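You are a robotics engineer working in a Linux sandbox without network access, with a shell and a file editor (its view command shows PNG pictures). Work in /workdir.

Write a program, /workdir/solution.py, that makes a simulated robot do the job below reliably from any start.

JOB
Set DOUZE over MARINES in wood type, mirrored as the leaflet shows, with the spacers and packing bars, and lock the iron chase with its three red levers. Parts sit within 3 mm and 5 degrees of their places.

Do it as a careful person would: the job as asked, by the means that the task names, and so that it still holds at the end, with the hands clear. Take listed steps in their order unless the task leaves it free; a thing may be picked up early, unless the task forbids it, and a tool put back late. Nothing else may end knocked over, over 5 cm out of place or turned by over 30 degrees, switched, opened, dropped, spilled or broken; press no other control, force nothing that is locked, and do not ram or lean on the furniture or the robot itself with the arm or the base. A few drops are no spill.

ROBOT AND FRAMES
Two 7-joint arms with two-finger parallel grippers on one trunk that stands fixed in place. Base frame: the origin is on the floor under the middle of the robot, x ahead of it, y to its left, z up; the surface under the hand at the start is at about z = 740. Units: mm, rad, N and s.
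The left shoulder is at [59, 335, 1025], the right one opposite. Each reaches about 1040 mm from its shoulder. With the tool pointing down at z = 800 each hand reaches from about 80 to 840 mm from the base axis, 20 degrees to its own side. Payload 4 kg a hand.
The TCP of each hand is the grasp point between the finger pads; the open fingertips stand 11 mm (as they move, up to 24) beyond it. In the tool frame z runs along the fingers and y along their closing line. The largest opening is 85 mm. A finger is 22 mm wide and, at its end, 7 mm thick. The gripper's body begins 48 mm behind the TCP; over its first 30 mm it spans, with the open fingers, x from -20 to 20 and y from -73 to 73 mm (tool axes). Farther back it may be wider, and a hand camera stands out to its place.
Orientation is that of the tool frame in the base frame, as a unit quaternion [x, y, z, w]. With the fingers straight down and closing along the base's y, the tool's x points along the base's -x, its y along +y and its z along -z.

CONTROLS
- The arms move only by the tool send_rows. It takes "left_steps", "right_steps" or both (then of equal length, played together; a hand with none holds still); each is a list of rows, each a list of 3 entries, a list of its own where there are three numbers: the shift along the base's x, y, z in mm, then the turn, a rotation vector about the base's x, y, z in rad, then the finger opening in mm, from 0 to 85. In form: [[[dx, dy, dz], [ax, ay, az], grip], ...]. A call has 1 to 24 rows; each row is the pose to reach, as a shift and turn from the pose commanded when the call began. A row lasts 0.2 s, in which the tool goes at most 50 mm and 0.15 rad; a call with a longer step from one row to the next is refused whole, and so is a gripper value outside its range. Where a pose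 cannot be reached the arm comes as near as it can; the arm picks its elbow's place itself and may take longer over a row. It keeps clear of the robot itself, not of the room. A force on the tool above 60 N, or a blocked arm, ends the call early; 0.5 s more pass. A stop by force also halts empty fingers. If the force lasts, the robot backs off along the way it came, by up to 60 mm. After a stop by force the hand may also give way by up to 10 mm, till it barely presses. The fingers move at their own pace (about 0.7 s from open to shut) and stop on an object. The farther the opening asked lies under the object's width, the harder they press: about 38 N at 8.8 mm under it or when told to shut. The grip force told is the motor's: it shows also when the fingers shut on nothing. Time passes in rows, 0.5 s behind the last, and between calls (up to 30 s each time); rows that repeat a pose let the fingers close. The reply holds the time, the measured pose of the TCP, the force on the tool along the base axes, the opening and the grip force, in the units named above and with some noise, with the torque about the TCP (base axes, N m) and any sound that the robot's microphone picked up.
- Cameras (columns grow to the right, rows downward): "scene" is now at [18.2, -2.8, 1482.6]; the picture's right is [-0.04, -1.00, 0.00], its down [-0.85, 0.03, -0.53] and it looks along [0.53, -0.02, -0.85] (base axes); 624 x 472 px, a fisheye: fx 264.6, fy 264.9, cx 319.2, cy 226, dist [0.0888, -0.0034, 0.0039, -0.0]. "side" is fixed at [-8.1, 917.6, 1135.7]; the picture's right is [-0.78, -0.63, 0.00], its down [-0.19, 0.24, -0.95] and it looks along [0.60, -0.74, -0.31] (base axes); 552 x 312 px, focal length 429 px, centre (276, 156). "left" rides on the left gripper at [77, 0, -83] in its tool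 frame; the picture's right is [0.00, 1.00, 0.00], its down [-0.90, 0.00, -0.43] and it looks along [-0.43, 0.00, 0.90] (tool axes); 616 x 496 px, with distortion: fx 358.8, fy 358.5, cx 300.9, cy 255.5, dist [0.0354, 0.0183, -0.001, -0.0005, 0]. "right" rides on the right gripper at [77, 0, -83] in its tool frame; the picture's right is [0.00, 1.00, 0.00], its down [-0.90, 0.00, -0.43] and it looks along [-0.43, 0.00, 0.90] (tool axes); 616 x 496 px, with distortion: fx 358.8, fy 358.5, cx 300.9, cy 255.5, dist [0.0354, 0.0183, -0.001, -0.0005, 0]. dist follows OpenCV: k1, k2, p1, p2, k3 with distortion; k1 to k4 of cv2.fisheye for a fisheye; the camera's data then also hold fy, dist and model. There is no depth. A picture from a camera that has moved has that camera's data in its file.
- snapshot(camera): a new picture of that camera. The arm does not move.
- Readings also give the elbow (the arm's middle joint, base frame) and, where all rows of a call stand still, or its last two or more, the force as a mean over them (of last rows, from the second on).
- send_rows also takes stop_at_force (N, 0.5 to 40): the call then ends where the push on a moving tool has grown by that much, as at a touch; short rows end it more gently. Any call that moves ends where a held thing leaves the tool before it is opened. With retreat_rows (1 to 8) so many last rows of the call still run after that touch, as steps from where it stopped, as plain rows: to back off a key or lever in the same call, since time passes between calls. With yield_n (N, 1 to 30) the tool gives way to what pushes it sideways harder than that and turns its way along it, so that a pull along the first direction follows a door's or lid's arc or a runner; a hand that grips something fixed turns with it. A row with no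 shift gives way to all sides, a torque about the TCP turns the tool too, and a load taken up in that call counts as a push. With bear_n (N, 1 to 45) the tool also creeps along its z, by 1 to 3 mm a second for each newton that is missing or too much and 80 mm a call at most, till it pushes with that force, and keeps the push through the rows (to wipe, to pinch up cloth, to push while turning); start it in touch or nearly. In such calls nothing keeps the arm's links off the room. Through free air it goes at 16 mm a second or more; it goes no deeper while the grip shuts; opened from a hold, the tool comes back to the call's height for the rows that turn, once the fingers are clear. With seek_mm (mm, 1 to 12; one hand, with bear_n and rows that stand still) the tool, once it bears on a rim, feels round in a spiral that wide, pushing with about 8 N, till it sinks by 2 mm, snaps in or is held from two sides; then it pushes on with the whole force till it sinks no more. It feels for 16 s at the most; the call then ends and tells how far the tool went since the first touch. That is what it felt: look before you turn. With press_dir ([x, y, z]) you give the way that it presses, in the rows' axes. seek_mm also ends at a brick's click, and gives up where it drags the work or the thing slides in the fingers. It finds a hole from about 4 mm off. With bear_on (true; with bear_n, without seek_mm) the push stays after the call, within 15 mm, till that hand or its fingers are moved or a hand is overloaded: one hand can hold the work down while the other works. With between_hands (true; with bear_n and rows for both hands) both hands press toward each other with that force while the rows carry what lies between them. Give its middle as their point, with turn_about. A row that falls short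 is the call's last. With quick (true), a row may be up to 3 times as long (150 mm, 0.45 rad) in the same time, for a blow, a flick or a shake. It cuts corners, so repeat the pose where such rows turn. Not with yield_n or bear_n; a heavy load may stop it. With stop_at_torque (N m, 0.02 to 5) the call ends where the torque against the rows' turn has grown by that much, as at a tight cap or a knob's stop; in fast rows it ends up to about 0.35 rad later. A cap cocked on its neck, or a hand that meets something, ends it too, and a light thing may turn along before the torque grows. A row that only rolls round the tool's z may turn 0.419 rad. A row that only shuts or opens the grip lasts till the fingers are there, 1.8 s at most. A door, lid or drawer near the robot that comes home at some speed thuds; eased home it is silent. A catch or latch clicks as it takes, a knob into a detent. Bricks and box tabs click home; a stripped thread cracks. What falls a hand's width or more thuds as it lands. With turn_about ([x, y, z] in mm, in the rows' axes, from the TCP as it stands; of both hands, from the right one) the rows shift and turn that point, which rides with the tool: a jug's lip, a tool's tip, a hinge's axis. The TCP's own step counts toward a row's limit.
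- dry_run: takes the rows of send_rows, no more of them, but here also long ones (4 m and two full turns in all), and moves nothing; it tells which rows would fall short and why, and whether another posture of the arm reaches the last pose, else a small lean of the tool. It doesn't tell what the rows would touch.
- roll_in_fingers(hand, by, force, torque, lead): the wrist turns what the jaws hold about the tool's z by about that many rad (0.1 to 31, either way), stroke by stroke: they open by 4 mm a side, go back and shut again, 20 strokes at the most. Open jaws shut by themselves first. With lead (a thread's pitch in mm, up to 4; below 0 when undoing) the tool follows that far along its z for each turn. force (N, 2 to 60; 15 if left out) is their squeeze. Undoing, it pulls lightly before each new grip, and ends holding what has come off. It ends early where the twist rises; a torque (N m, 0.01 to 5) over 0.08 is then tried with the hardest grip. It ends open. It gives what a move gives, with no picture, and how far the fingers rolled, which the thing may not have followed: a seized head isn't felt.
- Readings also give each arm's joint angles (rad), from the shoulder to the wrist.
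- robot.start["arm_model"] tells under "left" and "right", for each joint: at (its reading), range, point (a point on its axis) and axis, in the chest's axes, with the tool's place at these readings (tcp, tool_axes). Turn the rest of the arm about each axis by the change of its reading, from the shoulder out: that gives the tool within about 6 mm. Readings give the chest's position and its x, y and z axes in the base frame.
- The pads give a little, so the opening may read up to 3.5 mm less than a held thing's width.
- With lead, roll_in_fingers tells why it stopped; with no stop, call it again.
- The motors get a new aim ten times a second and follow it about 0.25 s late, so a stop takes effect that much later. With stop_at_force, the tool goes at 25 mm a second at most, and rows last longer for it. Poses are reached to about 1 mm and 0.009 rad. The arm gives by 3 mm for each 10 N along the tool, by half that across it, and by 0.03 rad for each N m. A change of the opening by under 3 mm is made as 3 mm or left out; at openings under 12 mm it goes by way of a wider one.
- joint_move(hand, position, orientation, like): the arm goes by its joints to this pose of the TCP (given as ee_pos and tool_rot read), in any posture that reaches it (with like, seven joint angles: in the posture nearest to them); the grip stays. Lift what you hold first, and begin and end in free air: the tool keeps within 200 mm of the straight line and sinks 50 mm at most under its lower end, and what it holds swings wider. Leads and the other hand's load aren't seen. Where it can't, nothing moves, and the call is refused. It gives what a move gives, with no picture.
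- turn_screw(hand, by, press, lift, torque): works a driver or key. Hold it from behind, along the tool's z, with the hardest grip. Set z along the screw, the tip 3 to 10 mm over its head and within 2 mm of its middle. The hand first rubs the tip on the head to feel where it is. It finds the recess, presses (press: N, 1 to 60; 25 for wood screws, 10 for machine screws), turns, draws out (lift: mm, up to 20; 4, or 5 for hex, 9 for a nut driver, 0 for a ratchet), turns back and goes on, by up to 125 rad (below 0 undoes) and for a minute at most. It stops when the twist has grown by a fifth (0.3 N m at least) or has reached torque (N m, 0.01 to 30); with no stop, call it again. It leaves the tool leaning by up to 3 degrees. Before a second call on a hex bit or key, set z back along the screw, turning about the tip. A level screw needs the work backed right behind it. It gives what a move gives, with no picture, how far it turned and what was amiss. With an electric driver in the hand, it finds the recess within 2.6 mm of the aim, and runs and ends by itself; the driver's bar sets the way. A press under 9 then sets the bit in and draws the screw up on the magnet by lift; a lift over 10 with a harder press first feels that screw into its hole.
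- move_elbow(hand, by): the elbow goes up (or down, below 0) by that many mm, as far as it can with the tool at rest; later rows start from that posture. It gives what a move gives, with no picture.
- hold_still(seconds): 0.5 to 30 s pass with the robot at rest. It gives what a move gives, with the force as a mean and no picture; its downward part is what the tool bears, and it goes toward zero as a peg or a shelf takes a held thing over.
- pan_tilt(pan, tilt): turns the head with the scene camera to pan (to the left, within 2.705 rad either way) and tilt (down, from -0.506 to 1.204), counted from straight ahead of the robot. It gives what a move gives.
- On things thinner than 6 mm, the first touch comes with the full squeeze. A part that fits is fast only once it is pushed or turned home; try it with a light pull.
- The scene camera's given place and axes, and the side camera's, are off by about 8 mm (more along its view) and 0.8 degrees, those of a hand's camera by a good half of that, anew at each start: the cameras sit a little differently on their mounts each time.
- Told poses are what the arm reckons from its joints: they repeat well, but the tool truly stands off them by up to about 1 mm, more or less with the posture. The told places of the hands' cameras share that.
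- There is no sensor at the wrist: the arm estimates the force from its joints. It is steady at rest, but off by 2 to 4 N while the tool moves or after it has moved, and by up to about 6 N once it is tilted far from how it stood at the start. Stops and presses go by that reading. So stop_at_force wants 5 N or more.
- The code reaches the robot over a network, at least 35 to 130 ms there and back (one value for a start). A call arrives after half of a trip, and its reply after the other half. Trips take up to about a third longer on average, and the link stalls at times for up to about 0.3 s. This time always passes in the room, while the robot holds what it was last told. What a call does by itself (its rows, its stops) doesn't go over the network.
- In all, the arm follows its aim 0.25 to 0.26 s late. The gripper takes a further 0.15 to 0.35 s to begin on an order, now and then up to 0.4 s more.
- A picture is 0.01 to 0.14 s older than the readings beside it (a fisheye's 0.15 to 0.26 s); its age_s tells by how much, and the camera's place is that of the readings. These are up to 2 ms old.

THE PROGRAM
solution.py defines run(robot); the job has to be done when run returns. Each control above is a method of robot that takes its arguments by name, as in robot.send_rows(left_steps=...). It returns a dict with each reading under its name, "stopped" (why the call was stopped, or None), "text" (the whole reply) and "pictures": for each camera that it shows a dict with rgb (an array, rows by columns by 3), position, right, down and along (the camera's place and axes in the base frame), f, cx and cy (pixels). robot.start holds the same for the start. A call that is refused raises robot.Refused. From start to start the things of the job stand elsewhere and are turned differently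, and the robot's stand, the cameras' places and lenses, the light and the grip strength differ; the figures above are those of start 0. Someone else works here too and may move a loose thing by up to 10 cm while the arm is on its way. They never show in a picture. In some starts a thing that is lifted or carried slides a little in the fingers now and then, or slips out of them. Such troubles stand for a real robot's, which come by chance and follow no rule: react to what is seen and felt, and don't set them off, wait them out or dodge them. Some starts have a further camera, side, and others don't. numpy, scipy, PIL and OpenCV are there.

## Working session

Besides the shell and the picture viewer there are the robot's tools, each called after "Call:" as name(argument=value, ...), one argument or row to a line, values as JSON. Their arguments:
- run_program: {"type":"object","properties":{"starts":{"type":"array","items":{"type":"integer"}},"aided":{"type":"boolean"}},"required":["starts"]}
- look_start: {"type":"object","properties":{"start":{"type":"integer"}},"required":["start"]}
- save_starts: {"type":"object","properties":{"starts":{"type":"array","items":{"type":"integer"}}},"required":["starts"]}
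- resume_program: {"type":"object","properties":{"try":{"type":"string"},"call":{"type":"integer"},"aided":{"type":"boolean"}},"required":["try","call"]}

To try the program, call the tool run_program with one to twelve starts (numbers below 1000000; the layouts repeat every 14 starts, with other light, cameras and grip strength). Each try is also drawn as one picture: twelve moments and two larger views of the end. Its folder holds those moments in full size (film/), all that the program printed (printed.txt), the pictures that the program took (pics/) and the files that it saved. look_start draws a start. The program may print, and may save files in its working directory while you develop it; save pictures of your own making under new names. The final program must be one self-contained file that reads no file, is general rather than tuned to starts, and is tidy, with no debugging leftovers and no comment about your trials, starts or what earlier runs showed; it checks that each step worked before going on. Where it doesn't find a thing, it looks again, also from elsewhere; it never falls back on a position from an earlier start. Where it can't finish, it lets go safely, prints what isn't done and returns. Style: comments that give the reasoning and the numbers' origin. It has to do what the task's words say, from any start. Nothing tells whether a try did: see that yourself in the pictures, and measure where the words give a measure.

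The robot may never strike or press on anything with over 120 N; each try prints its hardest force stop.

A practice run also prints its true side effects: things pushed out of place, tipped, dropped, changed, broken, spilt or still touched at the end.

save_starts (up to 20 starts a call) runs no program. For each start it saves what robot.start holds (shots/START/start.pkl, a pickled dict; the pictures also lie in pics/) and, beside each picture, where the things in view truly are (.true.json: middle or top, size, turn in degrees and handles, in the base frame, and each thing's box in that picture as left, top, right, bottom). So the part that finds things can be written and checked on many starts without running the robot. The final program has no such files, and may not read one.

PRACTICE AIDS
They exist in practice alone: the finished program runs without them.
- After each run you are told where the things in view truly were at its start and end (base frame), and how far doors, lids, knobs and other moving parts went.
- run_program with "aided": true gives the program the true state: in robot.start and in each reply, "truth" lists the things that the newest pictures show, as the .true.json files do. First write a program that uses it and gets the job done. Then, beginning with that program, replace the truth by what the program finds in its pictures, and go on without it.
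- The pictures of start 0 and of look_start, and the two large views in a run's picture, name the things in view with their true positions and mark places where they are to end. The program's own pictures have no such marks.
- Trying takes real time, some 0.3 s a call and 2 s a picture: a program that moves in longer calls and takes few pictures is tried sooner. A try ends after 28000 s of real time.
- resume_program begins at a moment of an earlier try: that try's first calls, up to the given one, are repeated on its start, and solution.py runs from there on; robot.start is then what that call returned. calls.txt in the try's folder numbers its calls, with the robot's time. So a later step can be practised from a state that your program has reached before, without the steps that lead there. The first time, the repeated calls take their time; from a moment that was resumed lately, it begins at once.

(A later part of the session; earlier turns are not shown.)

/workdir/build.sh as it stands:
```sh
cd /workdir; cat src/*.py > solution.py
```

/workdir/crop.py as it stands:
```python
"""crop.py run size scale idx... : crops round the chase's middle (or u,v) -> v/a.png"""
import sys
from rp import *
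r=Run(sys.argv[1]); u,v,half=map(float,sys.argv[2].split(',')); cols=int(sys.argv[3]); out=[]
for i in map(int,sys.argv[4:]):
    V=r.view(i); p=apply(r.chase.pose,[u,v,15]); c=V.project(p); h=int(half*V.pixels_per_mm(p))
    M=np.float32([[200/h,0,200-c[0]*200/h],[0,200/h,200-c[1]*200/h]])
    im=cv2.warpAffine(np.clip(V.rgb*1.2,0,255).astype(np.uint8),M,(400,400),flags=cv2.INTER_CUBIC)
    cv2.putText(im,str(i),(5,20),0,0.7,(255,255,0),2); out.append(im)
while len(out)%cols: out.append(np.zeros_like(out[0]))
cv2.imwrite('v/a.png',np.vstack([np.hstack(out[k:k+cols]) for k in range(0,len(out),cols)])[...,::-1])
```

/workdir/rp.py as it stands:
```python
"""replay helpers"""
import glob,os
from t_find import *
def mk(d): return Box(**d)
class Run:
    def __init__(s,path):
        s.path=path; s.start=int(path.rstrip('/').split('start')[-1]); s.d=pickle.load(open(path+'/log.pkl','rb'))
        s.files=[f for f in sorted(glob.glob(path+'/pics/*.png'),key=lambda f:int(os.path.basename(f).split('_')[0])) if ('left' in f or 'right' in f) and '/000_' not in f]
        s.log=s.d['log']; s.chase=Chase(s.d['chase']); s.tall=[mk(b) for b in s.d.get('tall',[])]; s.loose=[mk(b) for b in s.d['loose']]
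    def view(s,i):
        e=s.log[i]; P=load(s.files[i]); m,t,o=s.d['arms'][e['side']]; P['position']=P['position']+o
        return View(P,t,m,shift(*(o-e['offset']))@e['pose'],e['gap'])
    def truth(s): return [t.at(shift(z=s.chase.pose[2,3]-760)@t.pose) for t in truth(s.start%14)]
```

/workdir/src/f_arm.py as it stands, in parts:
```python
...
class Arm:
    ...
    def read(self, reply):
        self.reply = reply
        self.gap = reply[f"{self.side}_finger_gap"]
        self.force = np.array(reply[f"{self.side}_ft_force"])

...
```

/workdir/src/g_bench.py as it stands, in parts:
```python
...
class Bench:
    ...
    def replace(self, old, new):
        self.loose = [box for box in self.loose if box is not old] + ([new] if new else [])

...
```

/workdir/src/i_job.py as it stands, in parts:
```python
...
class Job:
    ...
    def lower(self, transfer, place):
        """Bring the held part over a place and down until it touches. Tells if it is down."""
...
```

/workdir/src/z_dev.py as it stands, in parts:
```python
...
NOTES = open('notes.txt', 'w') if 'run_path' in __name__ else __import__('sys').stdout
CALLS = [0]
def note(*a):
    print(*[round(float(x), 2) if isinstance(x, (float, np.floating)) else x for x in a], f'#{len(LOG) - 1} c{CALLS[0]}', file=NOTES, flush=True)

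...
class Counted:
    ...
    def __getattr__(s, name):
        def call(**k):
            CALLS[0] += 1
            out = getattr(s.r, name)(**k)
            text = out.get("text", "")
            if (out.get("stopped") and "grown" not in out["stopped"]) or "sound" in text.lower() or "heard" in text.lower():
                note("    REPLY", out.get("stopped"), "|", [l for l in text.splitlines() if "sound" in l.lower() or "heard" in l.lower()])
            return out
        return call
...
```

Call:
run_program(
  starts=[0,1],
)

```text
start 0: the program crashed; ended at 467 s after 224 calls; force stops 0; side effects: none; picture: runs/009_start0/film.png
truly, at the start (base frame, mm): blank spacer middle [635.0, -232.0, 748.0], turned 48.0 degrees; letter d block middle [427.0, 6.0, 752.0], turned -108.0 degrees; letter o block middle [390.0, 108.0, 752.0], turned -163.0 degrees; letter u block middle [535.0, -295.0, 752.0], turned -9.0 degrees; letter z block middle [662.0, -148.0, 752.0], turned -51.0 degrees; letter e block middle [453.0, -211.0, 752.0], turned 17.0 degrees; blank spacer middle [692.0, -206.0, 748.0], turned -36.0 degrees; letter m block middle [860.0, 389.0, 752.0], turned -180.0 degrees; letter a block middle [457.0, 485.0, 752.0], turned 146.0 degrees; letter r block middle [557.0, 267.0, 752.0], turned 83.0 degrees; letter i block middle [405.0, 332.0, 752.0], turned -49.0 degrees; letter n block middle [603.0, -174.0, 752.0], turned 110.0 degrees; letter e block middle [394.0, -53.0, 752.0], turned -23.0 degrees; letter s block middle [373.0, 161.0, 752.0], turned -81.0 degrees; thin spacing strip middle [703.0, 497.0, 748.0], turned 94.0 degrees; short packing bar middle [629.0, 422.0, 748.0], turned 89.0 degrees
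truly, at the end (base frame, mm): blank spacer middle [636.0, -31.0, 768.0], turned -90.0 degrees; letter d block middle [636.0, -5.0, 772.0], turned -90.0 degrees; letter o block middle [636.0, 23.0, 772.0], turned -90.0 degrees; letter u block middle [636.0, 50.0, 772.0], turned -90.0 degrees; letter z block middle [636.0, 75.0, 772.0], turned -90.0 degrees; letter e block middle [453.0, -211.0, 752.0], turned 17.0 degrees; blank spacer middle [692.0, -206.0, 748.0], turned -36.0 degrees; letter m block middle [860.0, 389.0, 752.0], turned -180.0 degrees; letter a block middle [457.0, 485.0, 752.0], turned 146.0 degrees; letter r block middle [557.0, 267.0, 752.0], turned 83.0 degrees; letter i block middle [405.0, 332.0, 752.0], turned -49.0 degrees; letter n block middle [603.0, -174.0, 752.0], turned 110.0 degrees; letter e block middle [636.0, 99.0, 772.0], turned -90.0 degrees; letter s block middle [373.0, 161.0, 752.0], turned -81.0 degrees; thin spacing strip middle [703.0, 497.0, 748.0], turned 94.0 degrees; short packing bar middle [629.0, 422.0, 748.0], turned 89.0 degrees
Traceback (most recent call last):
  File "solution.py", line 1800, in persist
    return step(*arguments)
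  File "solution.py", line 1748, in set_part
    self.fetch(parts, slot)
    ~~~~~~~~~~^^^^^^^^^^^^^
  File "solution.py", line 1687, in fetch
    self.travel(arm, raised(transfer.pick, HOVER), transfer.opening)
    ~~~~~~~~~~~^^^^^^^^^^^^^^^^^^^^^^^^^^^^^^^^^^^^^^^^^^^^^^^^^^^^^
  File "solution.py", line 1400, in travel
    self.go(arm, goal)
    ~~~~~~~^^^^^^^^^^^
  File "solution.py", line 1384, in go
    arm.follow(climb + arm.route(start, goal, self.bench.things()))
    ~~~~~~~~~~^^^^^^^^^^^^^^^^^^^^^^^^^^^^^^^^^^^^^^^^^^^^^^^^^^^^^
  File "solution.py", line 970, in follow
    raise Setback(stop)
<run_path>.Setback: the arm fell short

The above exception was the direct cause of the following exception:

Traceback (most recent call last):
  File "solution.py", line 1872, in run
    job.persist(6, job.set_part, slot)
    ~~~~~~~~~~~^^^^^^^^^^^^^^^^^^^^^^^
  File "solution.py", line 1805, in persist
    raise Stuck(str(why)) from why
<run_path>.Stuck: the arm fell short

start 1: the program crashed; ended at 816 s after 357 calls; force stops 0; side effects: none; picture: runs/009_start1/film.png
truly, at the start (base frame, mm): blank spacer middle [532.0, -81.0, 748.0], turned -124.0 degrees; letter d block middle [699.0, -164.0, 752.0], turned 81.0 degrees; letter o block middle [594.0, 455.0, 752.0], turned -9.0 degrees; letter u block middle [668.0, -291.0, 752.0], turned -78.0 degrees; letter z block middle [633.0, -217.0, 752.0], turned -124.0 degrees; letter e block middle [698.0, -416.0, 752.0], turned 105.0 degrees; blank spacer middle [564.0, -364.0, 748.0], turned -130.0 degrees; letter m block middle [823.0, 136.0, 752.0], turned -134.0 degrees; letter a block middle [550.0, 346.0, 752.0], turned -135.0 degrees; letter r block middle [638.0, 579.0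, 752.0], turned -121.0 degrees; letter i block middle [725.0, 495.0, 752.0], turned -16.0 degrees; letter n block middle [557.0, -182.0, 752.0], turned 57.0 degrees; letter e block middle [434.0, -278.0, 752.0], turned -98.0 degrees; letter s block middle [422.0, 362.0, 752.0], turned 48.0 degrees; thin spacing strip middle [931.0, 324.0, 748.0], turned 162.0 degrees; short packing bar middle [745.0, 287.0, 748.0], turned 86.0 degrees
truly, at the end (base frame, mm): blank spacer middle [736.0, 122.0, 768.0], turned -90.0 degrees; letter d block middle [736.0, -5.0, 772.0], turned -90.0 degrees; letter o block middle [736.0, 23.0, 772.0], turned -90.0 degrees; letter u block middle [736.0, 51.0, 772.0], turned -90.0 degrees; letter z block middle [736.0, 76.0, 772.0], turned -90.0 degrees; letter e block middle [698.0, -416.0, 752.0], turned 105.0 degrees; blank spacer middle [736.0, -31.0, 768.0], turned -90.0 degrees; letter m block middle [692.0, -27.0, 772.0], turned -90.0 degrees; letter a block middle [692.0, 5.0, 772.0], turned -90.0 degrees; letter r block middle [692.0, 33.0, 772.0], turned -90.0 degrees; letter i block middle [725.0, 495.0, 752.0], turned -16.0 degrees; letter n block middle [557.0, -182.0, 752.0], turned 57.0 degrees; letter e block middle [736.0, 99.0, 772.0], turned -90.0 degrees; letter s block middle [422.0, 362.0, 752.0], turned 48.0 degrees; thin spacing strip middle [714.0, 46.0, 768.0], turned 90.0 degrees; short packing bar middle [745.0, 287.0, 748.0], turned 86.0 degrees
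Traceback (most recent call last):
  File "solution.py", line 1800, in persist
    return step(*arguments)
  File "solution.py", line 1748, in set_part
    self.fetch(parts, slot)
    ~~~~~~~~~~^^^^^^^^^^^^^
  File "solution.py", line 1687, in fetch
    self.travel(arm, raised(transfer.pick, HOVER), transfer.opening)
    ~~~~~~~~~~~^^^^^^^^^^^^^^^^^^^^^^^^^^^^^^^^^^^^^^^^^^^^^^^^^^^^^
  File "solution.py", line 1400, in travel
    self.go(arm, goal)
    ~~~~~~~^^^^^^^^^^^
  File "solution.py", line 1384, in go
    arm.follow(climb + arm.route(start, goal, self.bench.things()))
    ~~~~~~~~~~^^^^^^^^^^^^^^^^^^^^^^^^^^^^^^^^^^^^^^^^^^^^^^^^^^^^^
  File "solution.py", line 970, in follow
    raise Setback(stop)
<run_path>.Setback: the arm fell short

The above exception was the direct cause of the following exception:

Traceback (most recent call last):
  File "solution.py", line 1872, in run
    job.persist(6, job.set_part, slot)
    ~~~~~~~~~~~^^^^^^^^^^^^^^^^^^^^^^^
  File "solution.py", line 1805, in persist
    raise Stuck(str(why)) from why
<run_path>.Stuck: the arm fell short
```

```bash
cd /workdir; cut -c1-170 runs/009_start0/notes.txt | tail -60; echo; cut -c1-170 runs/009_start1/notes.txt | grep -v "refit\|gripped\|landed"
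```

```text
  off [ 0.38 -0.16] 0.15 #31 c107
== 2 O 230.9 real 207.23 cpu 37.5 #31 c107
  refit O 0.99 [-0.29  0.49] -0.13 #32 c109
  carry left direct 0.72 46 [50.86  0.    0.  ] [118.15   0.     0.  ] #32 c109
  gripped left 36 36.0 [-0.63  0.52  0.53] #32 c112
  landed None [0.25 0.15 0.11] [ 1.5 -0.4  1.6] 36.0 #32 c114
  sidled 7.12 False 7.3 [0.3 1.5 0.4] #32 c115
  refit O 0.98 [-0.81  0.31] -0.06 #33 c120
  off [ 0.24 21.72] -0.06 #33 c120
  push left [ 1. -0.] 21.72 False 0.28 [-2.5 -1.1  0.4] [30.39  0.    0.  ] #33 c123
  refit O 0.98 [ 0.37 -0.01] -0.08 #34 c126
  off [ 0.23 -0.37] -0.13 #34 c126
== 3 U 272.4 real 240.67 cpu 39.63 #34 c126
  refit U 0.97 [-0.36  0.47] -0.13 #35 c129
  carry right direct 0.54 50 [194.1   0.    0. ] [305.12   0.     0.  ] #35 c129
  gripped right 36 36.0 [0.82 0.15 0.33] #35 c132
  landed None [ 0.03 -0.51  0.19] [0.4 0.  1.6] 36.0 #35 c134
  sidled 6.49 False 6.0 [-1.2  3.4  1.8] #35 c135
  refit U 0.97 [0.22 0.61] 0.19 #36 c140
  off [ 1.3  20.41] 0.19 #36 c140
  push right [ 1. -0.] 20.41 False -0.02 [-5.  -0.6  1.2] [216.22   0.    -0.  ] #36 c143
  refit U 0.92 [-0.63  0.18] -0.84 #37 c146
  off [1.48 0.65] -0.65 #37 c146
== 4 Z 319.2 real 275.31 cpu 41.8 #37 c146
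  refit Z 0.97 [0.   0.27] 0.4 #38 c148
  carry right direct 0.69 50 [247.79   0.     0.  ] [306.81   0.     0.  ] #38 c148
  gripped right 36 36.0 [ 0.6  -0.27 -0.07] #38 c151
  landed None [ 0.4  -0.07 -0.  ] [-0.2 -1.   1.3] 36.0 #38 c153
  sidled 6.91 False 6.9 [0.9 4.8 0.3] #38 c154
  refit Z 0.97 [0.13 0.89] -0.26 #39 c159
  off [ 1.   20.89] -0.26 #39 c159
  push right [ 1. -0.] 20.89 False -0.04 [-4.3  0.2  0.8] [217.97   0.    -0.  ] #39 c162
  refit Z 0.96 [-0.71 -0.39] -0.11 #40 c165
  off [0.61 0.74] -0.37 #40 c165
== 5 E 359.5 real 308.75 cpu 45.21 #40 c165
  refit E 0.96 [-0.41 -0.29] 0.4 #41 c168
  carry left direct 0.82 50 [206.6   0.    0. ] [111.8   0.    0. ] #41 c168
  gripped left 36 36.0 [-0.   -0.76 -0.07] #41 c171
  landed None [0.25 0.34 1.21] [-0.6  0.1  3.3] 36.0 #41 c173
  sidled 7.3 False 6.1 [0.3 3.6 3.6] #41 c174
  refit E 0.97 [-0.74 -0.25] 0.0 #42 c179
  off [ 0.93 20.98] 0.0 #42 c179
  push left [ 1. -0.] 20.98 False 0.37 [-4. -1.  2.] [23.78  0.    0.  ] #42 c182
  refit E 0.97 [ 0.33 -0.1 ] 0.06 #43 c185
  off [ 0.84 -0.33] 0.06 #43 c185
== 6 spacer 406.4 real 343.74 cpu 47.18 #43 c185
  refit spacer 0.99 [ 0.15 -0.06] 0.35 #44 c188
  carry right direct 1.18 50 [230.65  -0.    10.  ] [126.13  -0.    10.  ] #44 c188
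SETBACK the arm fell short #44 c189
  refit spacer 0.97 [-0.53  0.55] 0.17 #46 c197
  carry right direct 1.18 50 [ 49.95   0.   -10.  ] [306.13  -0.   -10.  ] #46 c197
SETBACK the arm fell short #46 c198
inspect [ 692.26 -206.62  748.45] the arm fell short #46 c201
SETBACK the arm fell short #46 c204
inspect [ 691.67 -205.93  748.45] the arm fell short #46 c207
SETBACK the arm fell short #46 c210
inspect [ 691.67 -205.93  748.45] the arm fell short #46 c213
SETBACK the arm fell short #46 c216
inspect [ 691.67 -205.93  748.45] the arm fell short #46 c219
SETBACK the arm fell short #46 c222

fixtures [761.78 -34.22] 0.65 [1037.08   29.55  849.33] 0.7 #-1 c5
    REPLY stopped in row 13 (left hand): the force on the tool changed by as much as was asked; the commanded pose now lies on the row's line, as far along as the tool go
left 8 [-5.13  2.63 -0.1 ] [-1.28  3.78  1.89] [754.18 -44.58 759.02] 89.99 0.22 #7 c24
    REPLY stopped in row 12 (right hand): the force on the tool changed by as much as was asked; the commanded pose now lies on the row's line, as far along as the tool g
right 8 [-0.2   1.96  0.35] [-1.94 -7.12  1.11] [755.12 -43.82 760.09] 90.07 0.25 #15 c44
18 [('leaflet', array([1027.99,   18.36,  848.36])), ('pot', array([1038.76,  680.84,  859.02]))] #15 c44
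A 550.2 345.7 45 @326 | C 610.3 336.5 94 @317 | D 698.9 -165.1 -99 @267 | E 698.6 -417.4 -75 @236 | E 434.4 -279.8 82 @280 | I 726.4 494.6 -15 @261 | M 823.8 135.3 46 @27
== 0 spacer 190.2 real 213.32 cpu 83.23 #30 c77
  carry right direct 1.02 50 [300.54   0.   -10.  ] [290.87   0.   -10.  ] #31 c81
  sidled 7.31 False 7.2 [0.3 2.5 1.8] #31 c87
  off [ 0.9  21.66] 0.06 #32 c92
  push right [1. 0.] 21.66 False -0.22 [-1.5 -0.4 -1.5] [207.65   0.     8.  ] #32 c95
  off [0.59 0.55] -0.56 #33 c98
== 1 D 258.6 real 259.03 cpu 84.74 #33 c98
  carry right shift 0.44 42.0 [203.57   0.     0.  ] [92.76  0.    0.  ] #34 c100
  carry right direct 1.29 42 [ 98.8  -0.  -10. ] [ 29.38  -0.   -10.  ] #35 c112
  sidled 5.99 False 6.6 [0.3 0.  2.6] #35 c118
  off [20.67  1.65] 0.18 #36 c123
  push right [ 0. -1.] 20.67 False 0.39 [-0.1  4.  -1.6] [122.63  16.    -0.01] #36 c126
  off [-1.01  2.03] 0.11 #37 c129
  push right [1. 0.] 2.03 False 0.11 [-3.6  0.  -1.1] [28.5 -0.  -8. ] #37 c132
  off [-1.24 -0.36] 0.15 #38 c135
== 2 O 343.4 real 325.47 cpu 92.43 #38 c135
  carry left direct 1.01 50 [155.66   0.    10.  ] [110.31  -0.    10.  ] #39 c138
  sidled 6.92 False 7.0 [-1.1  1.   2.9] #39 c144
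  off [-0.03 20.5 ] 0.02 #40 c149
  push left [1. 0.] 20.5 False -0.63 [-3.6 -0.3  1.6] [208.11   0.     8.  ] #40 c152
  off [-0.47  0.14] -0.18 #41 c155
== 3 U 388.8 real 358.36 cpu 94.57 #41 c155
  carry right direct 1.73 40 [169.18   0.    20.  ] [215.64  -0.    20.  ] #42 c158
  sidled 6.31 False 5.4 [-5.2 -1.7  2.8] #42 c164
  off [20.17  0.65] 0.21 #43 c169
  push left [ 0. -1.] 20.17 False -0.48 [0.5 4.2 2.4] [110.27  -8.     0.  ] #43 c173
  off [ 0.71 -0.16] -0.04 #44 c176
== 4 Z 440.1 real 397.33 cpu 97.27 #44 c176
  carry right direct 1.94 38 [ 53.24  -0.   -20.  ] [ 37.31   0.   -20.  ] #45 c179
  sidled 6.91 False 7.8 [-0.8 -0.5  2.9] #45 c185
  off [20.74  1.27] 0.07 #46 c190
  push left [ 0. -1.] 20.74 False 0.17 [1.1 2.9 2.4] [108.3  -8.    0. ] #46 c194
  off [0.6  1.67] -0.36 #47 c197
== 5 E 491.9 real 432.34 cpu 99.55 #47 c197
  carry left direct 1.46 50 [137.4  -0.   10. ] [104.34  -0.    10.  ] #48 c199
  sidled 6.88 False 6.4 [-0.1  3.9  5.8] #48 c205
  off [ 1.35 19.65] 0.17 #49 c210
  push left [1. 0.] 19.65 False -0.36 [-5.6  1.4  3. ] [20.37  0.    0.  ] #49 c213
  off [0.65 0.38] 0.22 #50 c216
== 6 spacer 536.7 real 464.71 cpu 102.03 #50 c216
  carry left direct 0.79 50 [97.01  0.    0.  ] [107.01   0.     0.  ] #51 c218
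  sidled 7.18 False 6.4 [0.9 3.  3.1] #51 c224
  off [ 0.24 20.57] 0.74 #52 c229
  push left [1. 0.] 20.57 False -0.32 [-2.7 -1.5  3.2] [18.57  0.    0.  ] #52 c232
  off [ 0.62 -0.08] 0.04 #53 c235
== 7 strip 579.2 real 495.04 cpu 103.06 #53 c235
  carry left direct 2.23 22 [157.23   0.    30.  ] [98.13 -0.   30.  ] #54 c237
  sidled 5.43 False 5.9 [-0.5  2.   4.1] #54 c244
  off [ 1.41 20.97] -0.1 #55 c249
  push left [1. 0.] 20.97 False -0.36 [-6.9  0.3  3. ] [204.85   0.     0.  ] #55 c252
  off [ 0.92 -0.18] -0.13 #56 c255
== 8 M 620.8 real 524.09 cpu 104.14 #56 c255
  carry left direct 1.89 48 [145.72  -0.    20.  ] [213.25  -0.    20.  ] #57 c257
  sidled 6.79 False 6.3 [-3.9  0.9  4.9] #57 c263
  off [19.83  0.6 ] 0.02 #58 c268
  push left [ 0. -1.] 19.83 False -0.37 [0.4 0.8 0.6] [297.57   8.    -0.  ] #58 c271
  off [0.08 0.82] 0.47 #59 c274
== 9 A 663.4 real 557.49 cpu 107.0 #59 c274
  carry left direct 0.65 43 [313.31   0.     0.  ] [26.03  0.    0.  ] #60 c277
  sidled 6.65 False 7.6 [ 0.2 -0.2  1.1] #60 c285
  off [21.31  1.21] 0.09 #61 c290
  push left [ 0. -1.] 21.31 False -0.14 [-1.4  2.2  2.5] [113.59   0.     0.  ] #61 c293
  off [0.42 1.18] 0.36 #62 c296
== 10 R 716.1 real 595.17 cpu 109.21 #62 c296
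  carry left direct 0.45 50 [35.61  0.    0.  ] [115.33   0.     0.  ] #63 c298
  sidled 7.46 False 6.4 [-1.3  3.8  2.8] #63 c304
  off [ 0.43 19.77] 0.65 #64 c309
    REPLY stopped in row 9 (left hand): the force on the tool changed by as much as was asked; the commanded pose now lies on the row's line, as far along as the tool got
  push left [1. 0.] 19.77 True -6.55 [-2.  -0.4  2.2] [ 27.96 -10.01 -23.99] #64 c312
  off [1.42 1.71] 3.52 #65 c315
  push left [1. 0.] 1.71 False 0.27 [-2.3 -0.8  2.1] [26.46  0.    0.  ] #65 c318
  off [1.12 0.07] 0.38 #66 c321
== 11 I 777.0 real 644.38 cpu 114.59 #66 c321
  carry left direct 0.72 28 [60.53  0.    0.  ] [22.34  0.    0.  ] #67 c324
SETBACK the arm fell short #67 c325
inspect [727.69 494.14 750.52] the arm fell short #67 c328
SETBACK the arm fell short #67 c331
inspect [725.98 493.46 750.52] the arm fell short #67 c334
SETBACK the arm fell short #67 c337
inspect [725.98 493.46 750.52] the arm fell short #67 c340
SETBACK the arm fell short #67 c343
inspect [725.98 493.46 750.52] the arm fell short #67 c346
SETBACK the arm fell short #67 c349
inspect [725.98 493.46 750.52] the arm fell short #67 c352
SETBACK the arm fell short #67 c355
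```

```bash
cd /workdir && python3 - <<'EOF'
s=open('src/z_dev.py').read()
s=s.replace('''            if (out.get("stopped") and "grown" not in out["stopped"]) or "sound" in text.lower() or "heard" in text.lower():
                note("    REPLY", out.get("stopped"), "|", [l for l in text.splitlines() if "sound" in l.lower() or "heard" in l.lower()])
''','''            TEXTS.write(f"--- {CALLS[0]} {name} " + " ".join(f"{a}={b[-1] if a.endswith('steps') else b} ({len(b) if a.endswith('steps') else ''})" for a, b in k.items()) + "\\n" + text + "\\n"); TEXTS.flush()
            if (out.get("stopped") and "as was asked" not in out["stopped"]) or "sound" in text.lower() or "heard" in text.lower():
                note("    REPLY", out.get("stopped"), "|", [l for l in text.splitlines() if "sound" in l.lower() or "heard" in l.lower()])
''').replace("CALLS = [0]","CALLS = [0]\nTEXTS = open('texts.txt' if 'run_path' in __name__ else '/dev/null', 'w')")
open('src/z_dev.py','w').write(s)
EOF
sh build.sh; echo "/workdir/runs/009_start0 6" > resume.txt; sed -n 183,190p runs/009_start0/calls.txt
```

```text
183 404.8 s send_rows
184 406.4 s send_rows
185 406.5 s snapshot
186 410.1 s send_rows
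187 413.1 s send_rows
188 413.2 s snapshot
189 418.4 s send_rows
190 419.2 s send_rows
```

Call:
resume_program(
  try="009_start0",
  call=185,
)

```text
start 0: the program crashed; ended at 1291 s after 364 calls; force stops 0; side effects: none; picture: runs/010_start0/film.png
truly, at the start (base frame, mm): blank spacer middle [635.0, -232.0, 748.0], turned 48.0 degrees; letter d block middle [427.0, 6.0, 752.0], turned -108.0 degrees; letter o block middle [390.0, 108.0, 752.0], turned -163.0 degrees; letter u block middle [535.0, -295.0, 752.0], turned -9.0 degrees; letter z block middle [662.0, -148.0, 752.0], turned -51.0 degrees; letter e block middle [453.0, -211.0, 752.0], turned 17.0 degrees; blank spacer middle [692.0, -206.0, 748.0], turned -36.0 degrees; letter m block middle [860.0, 389.0, 752.0], turned -180.0 degrees; letter a block middle [457.0, 485.0, 752.0], turned 146.0 degrees; letter r block middle [557.0, 267.0, 752.0], turned 83.0 degrees; letter i block middle [405.0, 332.0, 752.0], turned -49.0 degrees; letter n block middle [603.0, -174.0, 752.0], turned 110.0 degrees; letter e block middle [394.0, -53.0, 752.0], turned -23.0 degrees; letter s block middle [373.0, 161.0, 752.0], turned -81.0 degrees; thin spacing strip middle [703.0, 497.0, 748.0], turned 94.0 degrees; short packing bar middle [629.0, 422.0, 748.0], turned 89.0 degrees
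truly, at the end (base frame, mm): blank spacer middle [636.0, -31.0, 768.0], turned -90.0 degrees; letter d block middle [636.0, -5.0, 772.0], turned -90.0 degrees; letter o block middle [636.0, 23.0, 772.0], turned -90.0 degrees; letter u block middle [636.0, 50.0, 772.0], turned -90.0 degrees; letter z block middle [636.0, 76.0, 772.0], turned -90.0 degrees; letter e block middle [592.0, 99.0, 772.0], turned -90.0 degrees; blank spacer middle [636.0, 122.0, 768.0], turned 90.0 degrees; letter m block middle [592.0, -27.0, 772.0], turned -90.0 degrees; letter a block middle [592.0, 5.0, 772.0], turned -90.0 degrees; letter r block middle [592.0, 33.0, 772.0], turned -90.0 degrees; letter i block middle [591.0, 53.0, 772.0], turned 90.0 degrees; letter n block middle [592.0, 74.0, 772.0], turned -90.0 degrees; letter e block middle [636.0, 99.0, 772.0], turned -90.0 degrees; letter s block middle [591.0, 123.0, 772.0], turned -90.0 degrees; thin spacing strip middle [614.0, 46.0, 768.0], turned -90.0 degrees; short packing bar middle [614.0, 142.0, 768.0], turned -179.0 degrees
Traceback (most recent call last):
  File "solution.py", line 1878, in run
    job.swing(index)
    ~~~~~~~~~^^^^^^^
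  File "solution.py", line 1763, in swing
    stop = arm.play([pose_at(a) for a in np.linspace(turned, goal, int((goal - turned) / 0.07) + 2)[1:]],
  File "solution.py", line 958, in play
    self.read(self.robot.send_rows(**{f"{self.side}_steps": rows}, **options))
              ~~~~~~~~~~~~~~~~~~~~^^^^^^^^^^^^^^^^^^^^^^^^^^^^^^^^^^^^^^^^^^^
  File "solution.py", line 1831, in call
    out = getattr(s.r, name)(**k)
Refused: row 1 steps farther than a row can; nothing moved
```

```bash
cd /workdir; cut -c1-200 runs/010_start0/notes.txt | grep -v "gripped"; grep -n -A14 "^--- 189 " runs/010_start0/texts.txt | cut -c1-400
```

```text
== 6 spacer 406.5 real 0.0 cpu 0.71 #-1 c185
  refit spacer 0.99 [ 0.05 -0.18] 0.35 #0 c188
  carry right direct 1.18 50 [ 50.43  -0.   -10.  ] [306.13  -0.   -10.  ] #0 c188
  landed None [0.54 0.23 0.1 ] [-1.6 -0.9  1.6] 36.0 #0 c195
  sidled 7.22 False 7.1 [-1.   5.   1.3] #0 c196
  refit spacer 0.99 [0.21 0.33] 0.42 #1 c203
  off [ 0.72 20.69] 0.42 #1 c203
  push left [ 1. -0.] 20.69 False 0.42 [-4.1  0.9  0. ] [21.6  0.   0. ] #1 c206
  refit spacer 0.99 [-0.34  0.13] -0.18 #2 c209
  off [0.85 0.34] 0.24 #2 c209
== 7 strip 467.2 real 45.59 cpu 2.98 #2 c209
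  refit strip 0.99 [0.37 0.48] -0.04 #3 c211
  carry left direct 0.44 22 [259.23   0.     0.  ] [117.59   0.     0.  ] #3 c211
  landed None [ 0.13 -0.09  0.1 ] [-1.1  0.2  1.7] 7.9 #3 c218
  sidled 5.94 False 7.0 [-1.3  2.1  1.6] #3 c219
  refit strip 1.0 [-0.18  1.65] 0.03 #4 c224
  off [ 1.57 22.14] 0.03 #4 c224
  push left [ 1. -0.] 22.14 False 0.49 [-3.9  1.1  1.2] [28.84  0.    0.  ] #4 c227
  refit strip 0.99 [ 0.71 -0.83] 0.22 #5 c230
  off [ 0.74 -0.71] 0.26 #5 c230
== 8 M 518.6 real 82.51 cpu 4.55 #5 c230
  refit M 0.95 [-0.59  0.16] 0.25 #6 c233
  carry left shift 1.61 50.0 [175.66   0.    20.  ] [68.84  0.   20.  ] #6 c233
  landed None [-0.05 -0.4   0.33] [-0.3 -0.9  2.5] 36.0 #6 c240
  refit M 0.97 [-1.81  0.01] 0.24 #7 c245
  carry left direct 0.93 48 [173.53   0.     0.  ] [32.54  0.    0.  ] #7 c245
  landed None [-0.15 -0.8   0.  ] [ 0.  -0.2  0.4] 34.1 #7 c251
  sidled 7.15 False 8.4 [-0.8  0.1 -0.3] #7 c252
  refit M 0.98 [-1.29  0.3 ] 0.25 #8 c257
  off [21.41  1.37] 0.25 #8 c257
  push left [-0. -1.] 21.41 False 0.37 [-0.2  2.2  1.5] [119.68   0.     0.  ] #8 c260
  refit M 0.95 [-0.78  0.39] 0.34 #9 c263
  off [0.39 2.15] 0.59 #9 c263
  push left [ 1. -0.] 2.15 False 0.71 [-1.9 -0.6 -0.8] [35.6  0.   0. ] #9 c266
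  refit M 0.98 [ 0.33 -0.09] 0.05 #10 c269
  off [ 0.3  -0.33] 0.64 #10 c269
== 9 A 610.4 real 145.67 cpu 10.25 #10 c269
  refit A 0.99 [-0.09 -0.39] -0.13 #11 c272
  carry left direct 0.58 43 [214.53   0.     0.  ] [30.03  0.    0.  ] #11 c272
  landed None [ 0.54 -0.6   0.3 ] [ 0.  -0.4  3.8] 28.8 #11 c278
  sidled 6.37 False 6.9 [-2.2 -0.6  4.5] #11 c279
  refit A 0.99 [-0.2   0.31] 0.22 #12 c284
  off [21.25 -0.03] 0.22 #12 c284
  push left [-0. -1.] 21.25 False 0.46 [1.3 3.  0.4] [117.22   0.     0.  ] #12 c287
  refit A 0.98 [-0.49  0.27] 0.27 #13 c290
  off [0.27 0.47] 0.49 #13 c290
== 10 R 660.5 real 180.96 cpu 11.85 #13 c290
  refit R 0.98 [-0.51 -0.36] -0.35 #14 c293
  carry left direct 0.49 50 [270.88   0.     0.  ] [119.36   0.     0.  ] #14 c293
  landed None [ 0.24 -0.19  0.1 ] [0.7 0.7 2.8] 36.0 #14 c299
  sidled 6.75 False 7.3 [0.5 3.1 2.6] #14 c300
  refit R 0.98 [-0.7   1.05] -0.44 #15 c305
  off [ 0.66 21.05] -0.44 #15 c305
  push left [ 1. -0.] 21.05 True -3.72 [-0.5 -1.2  1.5] [ 34.09  -9.97 -24.01] #15 c308
  refit R 0.98 [ 3.87 -0.51] 1.29 #16 c311
  off [ 0.16 -0.16] 0.85 #16 c311
== 11 I 717.9 real 227.84 cpu 22.48 #16 c311
  refit I 0.97 [ 0.02 -0.19] -0.98 #17 c314
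  carry left direct 0.56 28 [219.91   0.     0.  ] [25.91  0.    0.  ] #17 c314
  landed None [-0.39 -0.5   0.6 ] [0.5 1.2 3.4] 13.7 #17 c320
  sidled 7.35 False 8.5 [-0.6  0.8  4.1] #17 c321
  refit I 0.96 [-0.88  0.56] -0.28 #18 c326
  off [21.57  0.54] -0.28 #18 c326
  push left [-0. -1.] 21.57 False 1.08 [0.1 1.8 0.8] [113.61   0.     0.  ] #18 c329
  refit I 0.98 [-1.22  0.03] 0.76 #19 c332
  off [0.03 1.76] 0.48 #19 c332
== 12 N 768.5 real 265.23 cpu 23.6 #19 c332
  refit N 0.98 [ 0.25 -0.65] -0.72 #20 c335
  carry right direct 0.8 42 [176.51   0.     0.  ] [39.08  0.    0.  ] #20 c335
  landed None [-0.54 -0.21  0.1 ] [-0.1  0.1  1.9] 28.1 #20 c341
  sidled 7.57 False 7.4 [-4.8  0.8  0.8] #20 c342
  refit N 0.98 [ 0.56 -0.11] 0.4 #21 c347
  off [21.26 -0.35] 0.4 #21 c347
  push right [-0. -1.] 21.26 False 1.23 [-0.3  2.9 -0.4] [130.57   0.     0.  ] #21 c350
  refit N 0.98 [-0.6  -1.56] -0.12 #22 c353
  off [-1.56  0.25] 0.27 #22 c353
== 13 E 820.4 real 311.5 cpu 27.43 #22 c353
  refit E 0.96 [0.31 0.76] 0.84 #23 c356
  carry right direct 0.85 36 [270.17   0.     0.  ] [40.69  0.    0.  ] #23 c356
  landed None [ 0.42 -0.31 -0.4 ] [0.2 1.1 1.4] 22.3 #23 c363
  sidled 6.58 False 7.5 [-2.7  1.3  0.5] #23 c364
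  refit E 0.97 [-0.52 -0.28] -0.51 #24 c369
  off [20.43  0.3 ] -0.51 #24 c369
  push left [-0. -1.] 20.43 False 0.86 [0.6 1.9 1.1] [109.24   0.     0.  ] #24 c373
  refit E 0.97 [-0.57 -0.06] 0.72 #25 c376
  off [-0.06  0.87] 0.21 #25 c376
== 14 S 877.5 real 354.48 cpu 29.92 #25 c376
  refit S 0.98 [-0.61 -0.19] 0.44 #26 c378
  carry left direct 0.64 50 [127.05   0.     0.  ] [111.18   0.     0.  ] #26 c378
  landed None [ 0.02 -0.56  0.1 ] [-0.5  0.2  2.2] 36.0 #26 c383
  sidled 6.42 False 6.3 [-0.3  3.4  2. ] #26 c384
  refit S 0.97 [-0.46  0.25] 0.5 #27 c389
  off [ 0.66 22.06] 0.5 #27 c389
  push left [ 1. -0.] 22.06 True -3.04 [-0.2  0.4  2.9] [ 29.85   0.03 -24.  ] #27 c392
  refit S 0.98 [2.57 0.02] -0.4 #28 c395
  off [0.68 0.46] 0.1 #28 c395
== 15 long bar 921.1 real 394.36 cpu 36.99 #28 c395
  refit long bar 0.98 [ 0.39 -1.07] -0.05 #30 c401
  carry right direct 0.98 26 [276.46   0.     0.  ] [313.69   0.     0.  ] #30 c401
  landed None [ 0.31 -0.33 -0.28] [-2.3 -1.  -2.1] 12.0 #30 c407
  refit long bar 0.99 [ 1.22 -0.54] 0.29 #31 c413
  off [20.13  1.65] 0.29 #31 c413
  push left [-0. -1.] 20.13 False 0.45 [-0.3  1.9  0.6] [107.52   0.     0.  ] #31 c416
  refit long bar 0.99 [0.07 0.29] -0.29 #32 c419
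  off [0.29 1.58] 0.0 #32 c419
== 16 short bar 984.7 real 433.41 cpu 38.71 #32 c419
  refit short bar 0.99 [0.46 0.54] 0.17 #33 c421
  carry left direct 0.79 26 [256.27   0.     0.  ] [20.92  0.    0.  ] #33 c421
  landed None [ 0.4  -0.25  0.45] [ 0.4 -1.4  1.8] 12.0 #33 c430
  refit short bar 1.0 [0.61 0.45] -0.0 #34 c434
  off [ 3.29 31.  ] -0.0 #34 c434
  push left [ 1. -0.] 31.0 False -0.19 [-4.9  0.8  1.6] [21.6  0.   0. ] #34 c437
  refit short bar 1.0 [-0.17  0.17] 0.09 #35 c440
  off [3.46 0.36] 0.09 #35 c440
  push left [ 1. -0.] 0.36 False -0.09 [-4.9 -0.1  1.4] [20.37  0.    0.  ] #35 c443
  refit short bar 1.0 [-0.29 -0.1 ] 0.05 #36 c446
  off [3.36 0.38] 0.14 #36 c446
  push left [ 1. -0.] 0.38 False 0.02 [-3.2 -0.5  2. ] [20.39  0.    0.  ] #36 c449
  refit short bar 1.0 [-0.56 -0.1 ] 0.11 #37 c452
  off [3.26 0.56] 0.24 #37 c452
  push left [ 1. -0.] 0.56 False 0.03 [-6.2 -0.2  2.5] [20.4  0.   0. ] #37 c455
  refit short bar 1.0 [-0.38  0.03] 0.18 #38 c458
  off [3.29 0.38] 0.42 #38 c458
  push left [ 1. -0.] 0.38 False -0.15 [-2.5  1.4  1.5] [20.39  0.    0.  ] #38 c461
  refit short bar 1.0 [-0.24 -0.18] 0.05 #39 c464
  off [3.1  0.39] 0.47 #39 c464
  push left [ 1. -0.] 0.39 False -0.05 [-4.7  0.7  3.3] [20.11  0.    0.  ] #39 c467
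SETBACK the short bar does not go home #39 c468
  refit short bar 1.0 [-0.57 -0.35] -0.01 #41 c474
  off [2.75 0.62] 0.47 #41 c474
  push left [ 1. -0.] 0.62 False -0.15 [-2.8 -0.4  0.6] [20.15  0.    0.  ] #41 c477
  refit short bar 1.0 [-0.22  0.27] 0.16 #42 c480
  off [3.02 0.37] 0.63 #42 c480
  push left [ 1. -0.] 0.37 False -0.13 [-4.1 -0.6  1.9] [20.12  0.    0.  ] #42 c483
  refit short bar 1.0 [-0.24  0.01] 0.03 #43 c486
  off [3.02 0.37] 0.66 #43 c486
  push left [ 1. -0.] 0.37 False 0.07 [-3.3  0.7  2.2] [20.12  0.    0.  ] #43 c489
  refit short bar 1.0 [-0.41 -0.04] -0.09 #44 c492
  off [2.98 0.41] 0.57 #44 c492
  push left [ 1. -0.] 0.41 False -0.34 [-3.1  0.9  0.9] [20.12  0.    0.  ] #44 c495
  refit short bar 1.0 [-0.03 -0.25] 0.38 #45 c498
  off [2.73 0.38] 0.95 #45 c498
  push left [ 1. -0.] 0.38 False -0.11 [-2.9  2.2  0.4] [20.15  0.    0.  ] #45 c501
  refit short bar 1.0 [-0.41 -0.33] -0.1 #46 c504
  off [2.39 0.52] 0.85 #46 c504
  push left [ 1. -0.] 0.52 False 0.09 [-4.5  0.8  1.4] [20.19  0.    0.  ] #46 c507
SETBACK the short bar does not go home #46 c508
  refit short bar 1.0 [-0.47  0.22] -0.03 #48 c514
  off [2.61 0.47] 0.82 #48 c514
  push left [ 1. -0.] 0.47 False -0.12 [-5.9  0.8  1.4] [20.16  0.    0.  ] #48 c517
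  refit short bar 1.0 [-0.27 -0.06] -0.11 #49 c520
  off [2.55 0.39] 0.71 #49 c520
  push left [ 1. -0.] 0.39 False -0.13 [-2.9 -0.4  1.6] [20.17  0.    0.  ] #49 c523
  refit short bar 1.0 [-0.51 -0.14] 0.11 #50 c526
  off [2.41 0.64] 0.82 #50 c526
  push left [ 1. -0.] 0.64 False 0.08 [-5.1 -0.3  3. ] [20.19  0.    0.  ] #50 c529
  refit short bar 1.0 [-0.39  0.1 ] 0.04 #51 c532
  off [2.51 0.39] 0.86 #51 c532
  push left [ 1. -0.] 0.39 False -0.31 [-2.5  0.3  2. ] [20.17  0.    0.  ] #51 c535
  refit short bar 1.0 [-0.09 -0.28] -0.03 #52 c538
  off [2.23 0.41] 0.83 #52 c538
  push left [ 1. -0.] 0.41 False -0.22 [-6.1  1.   3. ] [20.2  0.   0. ] #52 c541
  refit short bar 1.0 [-0.13  0.  ] -0.03 #53 c544
  off [2.24 0.34] 0.8 #53 c544
== 17 #53 c544
    proof spacer 0.99 [-0.69 -0.29] 0.24 #54 c546
    proof D 0.98 [-0.79 -0.9 ] 0.96 #54 c546
    proof O 0.98 [-0.65 -0.69] 0.43 #54 c546
    proof U 0.98 [ 0.16 -0.67] 0.98 #54 c546
    proof Z 0.98 [ 0.37 -0.58] 0.67 #54 c546
    proof E 0.97 [ 0.32 -0.47] 0.56 #54 c546
    proof spacer 0.96 [ 2.75 -0.  ] 0.59 #54 c546
    proof strip 0.97 [ 0.14 -0.22] -0.09 #54 c546
    proof M 0.98 [-0.98 -0.16] 0.56 #54 c546
    proof A 0.98 [-0.53 -0.28] 0.08 #54 c546
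    proof R 0.98 [-0.24  0.  ] 0.46 #54 c546
    proof I 0.98 [-0.54  0.86] 0.36 #54 c546
    proof N 0.98 [-0.65 -0.21] 0.26 #54 c546
    proof E 0.97 [-0.09 -0.12] -0.22 #54 c546
    proof S 0.98 [0.52 0.53] 0.45 #54 c546
    proof long bar 0.99 [-0.1   2.58] -0.16 #54 c546
    proof short bar 0.99 [2.26 0.28] 1.22 #54 c546
47:--- 189 send_rows right_steps=[[0.010345498274659803, -0.49761588514502364, -53.96640132983475], [0.0003043651750355278, 2.9242528906738477e-05, 0.004252872812697939], 50.0] (4)
48-time_s: 416.4
49-left_ee_pos: [436.1, 466.9, 1020.6]
50-left_tool_rot: [-0.54, 0.842, 0.001, 0.003]
51-left_ft_force: [0.1, 0.4, -1.1]
52-left_moment: [0.16, 0.16, 0.16]
53-left_finger_gap: 0.0
54-left_gripper_force: 23.9
55-left_joint angles: [-0.696, 0.279, -0.45, 1.648, 0.131, 1.241, 2.22]
56-left_elbow: [143.0, 406.9, 1430.0]
57-right_ee_pos: [691.9, -207.2, 798.7]
58-right_tool_rot: [0.308, 0.947, -0.027, 0.083]
59-right_ft_force: [0.3, 0.9, 0.7]
60-right_moment: [-0.31, 0.16, -0.1]
61-right_finger_gap: 49.9
```

View /workdir/runs/010_start0/film.png

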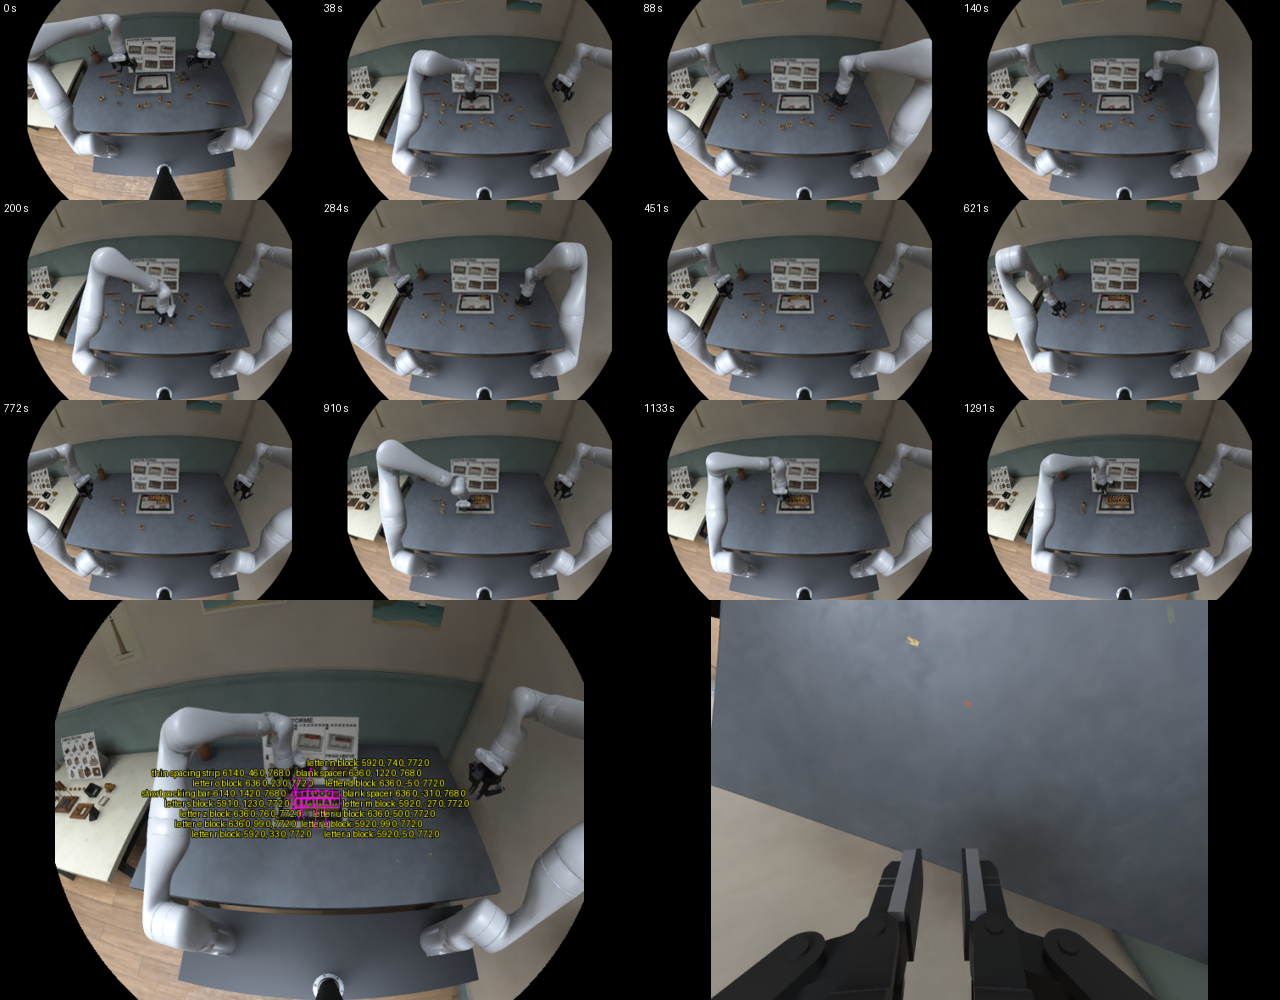

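```bash
cd /workdir && for c in 307 308 309; do grep -A26 "^--- $c " runs/010_start0/texts.txt | grep -v "right_\|elbow\|chest\|head" | cut -c1-600 | awk 'NR==1||!/^---/' | head -12; done; OMP_NUM_THREADS=1 python3 crop.py runs/010_start0 110,65,130 2 15 28 32 54; python3 - <<'EOF'
import cv2
im=cv2.imread('/workdir/v/a.png'); cv2.imwrite('/workdir/v/a.png',cv2.resize(im,None,fx=1.3,fy=1.3,interpolation=cv2.INTER_CUBIC))
EOF
```

```text
--- 307 send_rows left_steps=[[0.6698254177373428, 0.17835692277235893, -41.65734096242829], [0.005613259036584947, 0.006879225959002716, -0.0007386448289326691], 0.0] (13) stop_at_force=9 ()
time_s: 710.2
left_ee_pos: [542.1, 36.2, 803.5]
left_tool_rot: [0.0, 0.974, -0.087, 0.208]
left_ft_force: [0.8, -2.3, 3.7]
left_moment: [0.7, 0.15, 0.32]
left_finger_gap: 0.0
left_gripper_force: 23.8
left_joint angles: [0.307, 0.74, -0.422, 1.894, 1.36, 0.361, 1.318]
left joints allow a turn about the tool's z of: [1.745, -6.283]
time_s: 713.5
left_ee_pos: [562.4, 35.3, 803.5]
--- 308 send_rows left_steps=[[26.016819380181687, 0.14251022906216093, -1.9573409624282476], [0.0015371733991001758, 0.0006174577106840498, -0.0010524116752461366], 0.0] (13) stop_at_force=10 ()
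time_s: 713.5
left_ee_pos: [562.4, 35.3, 803.5]
left_tool_rot: [-0.001, 0.975, -0.086, 0.207]
left_ft_force: [-0.5, -1.2, 1.5]
left_moment: [0.41, 0.1, 0.22]
left_finger_gap: 0.0
left_gripper_force: 24.2
left_joint angles: [0.264, 0.775, -0.466, 1.829, 1.288, 0.396, 1.435]
left joints allow a turn about the tool's z of: [1.571, -6.283]
stopped in row 13 (left hand): the force on the tool changed by as much as was asked; the commanded pose now lies on the row's line, as far along as the tool got
time_s: 715.9
--- 309 send_rows left_steps=[[-4.999995608633981, 0.006626736833823088, 26.0], [-1.4297322618695223e-17, -2.5717288400468986e-18, 1.7190292245947914e-18], 0.0] (9)
time_s: 715.9
left_ee_pos: [558.1, 35.0, 829.2]
left_tool_rot: [-0.001, 0.975, -0.086, 0.207]
left_ft_force: [0.5, -0.7, -0.4]
left_moment: [0.31, 0.11, 0.26]
left_finger_gap: 0.0
left_gripper_force: 23.7
left_joint angles: [0.223, 0.733, -0.534, 1.826, 1.197, 0.45, 1.525]
left joints allow a turn about the tool's z of: [1.571, -6.283]
time_s: 717.9
left_ee_pos: [621.6, 33.4, 863.0]
```

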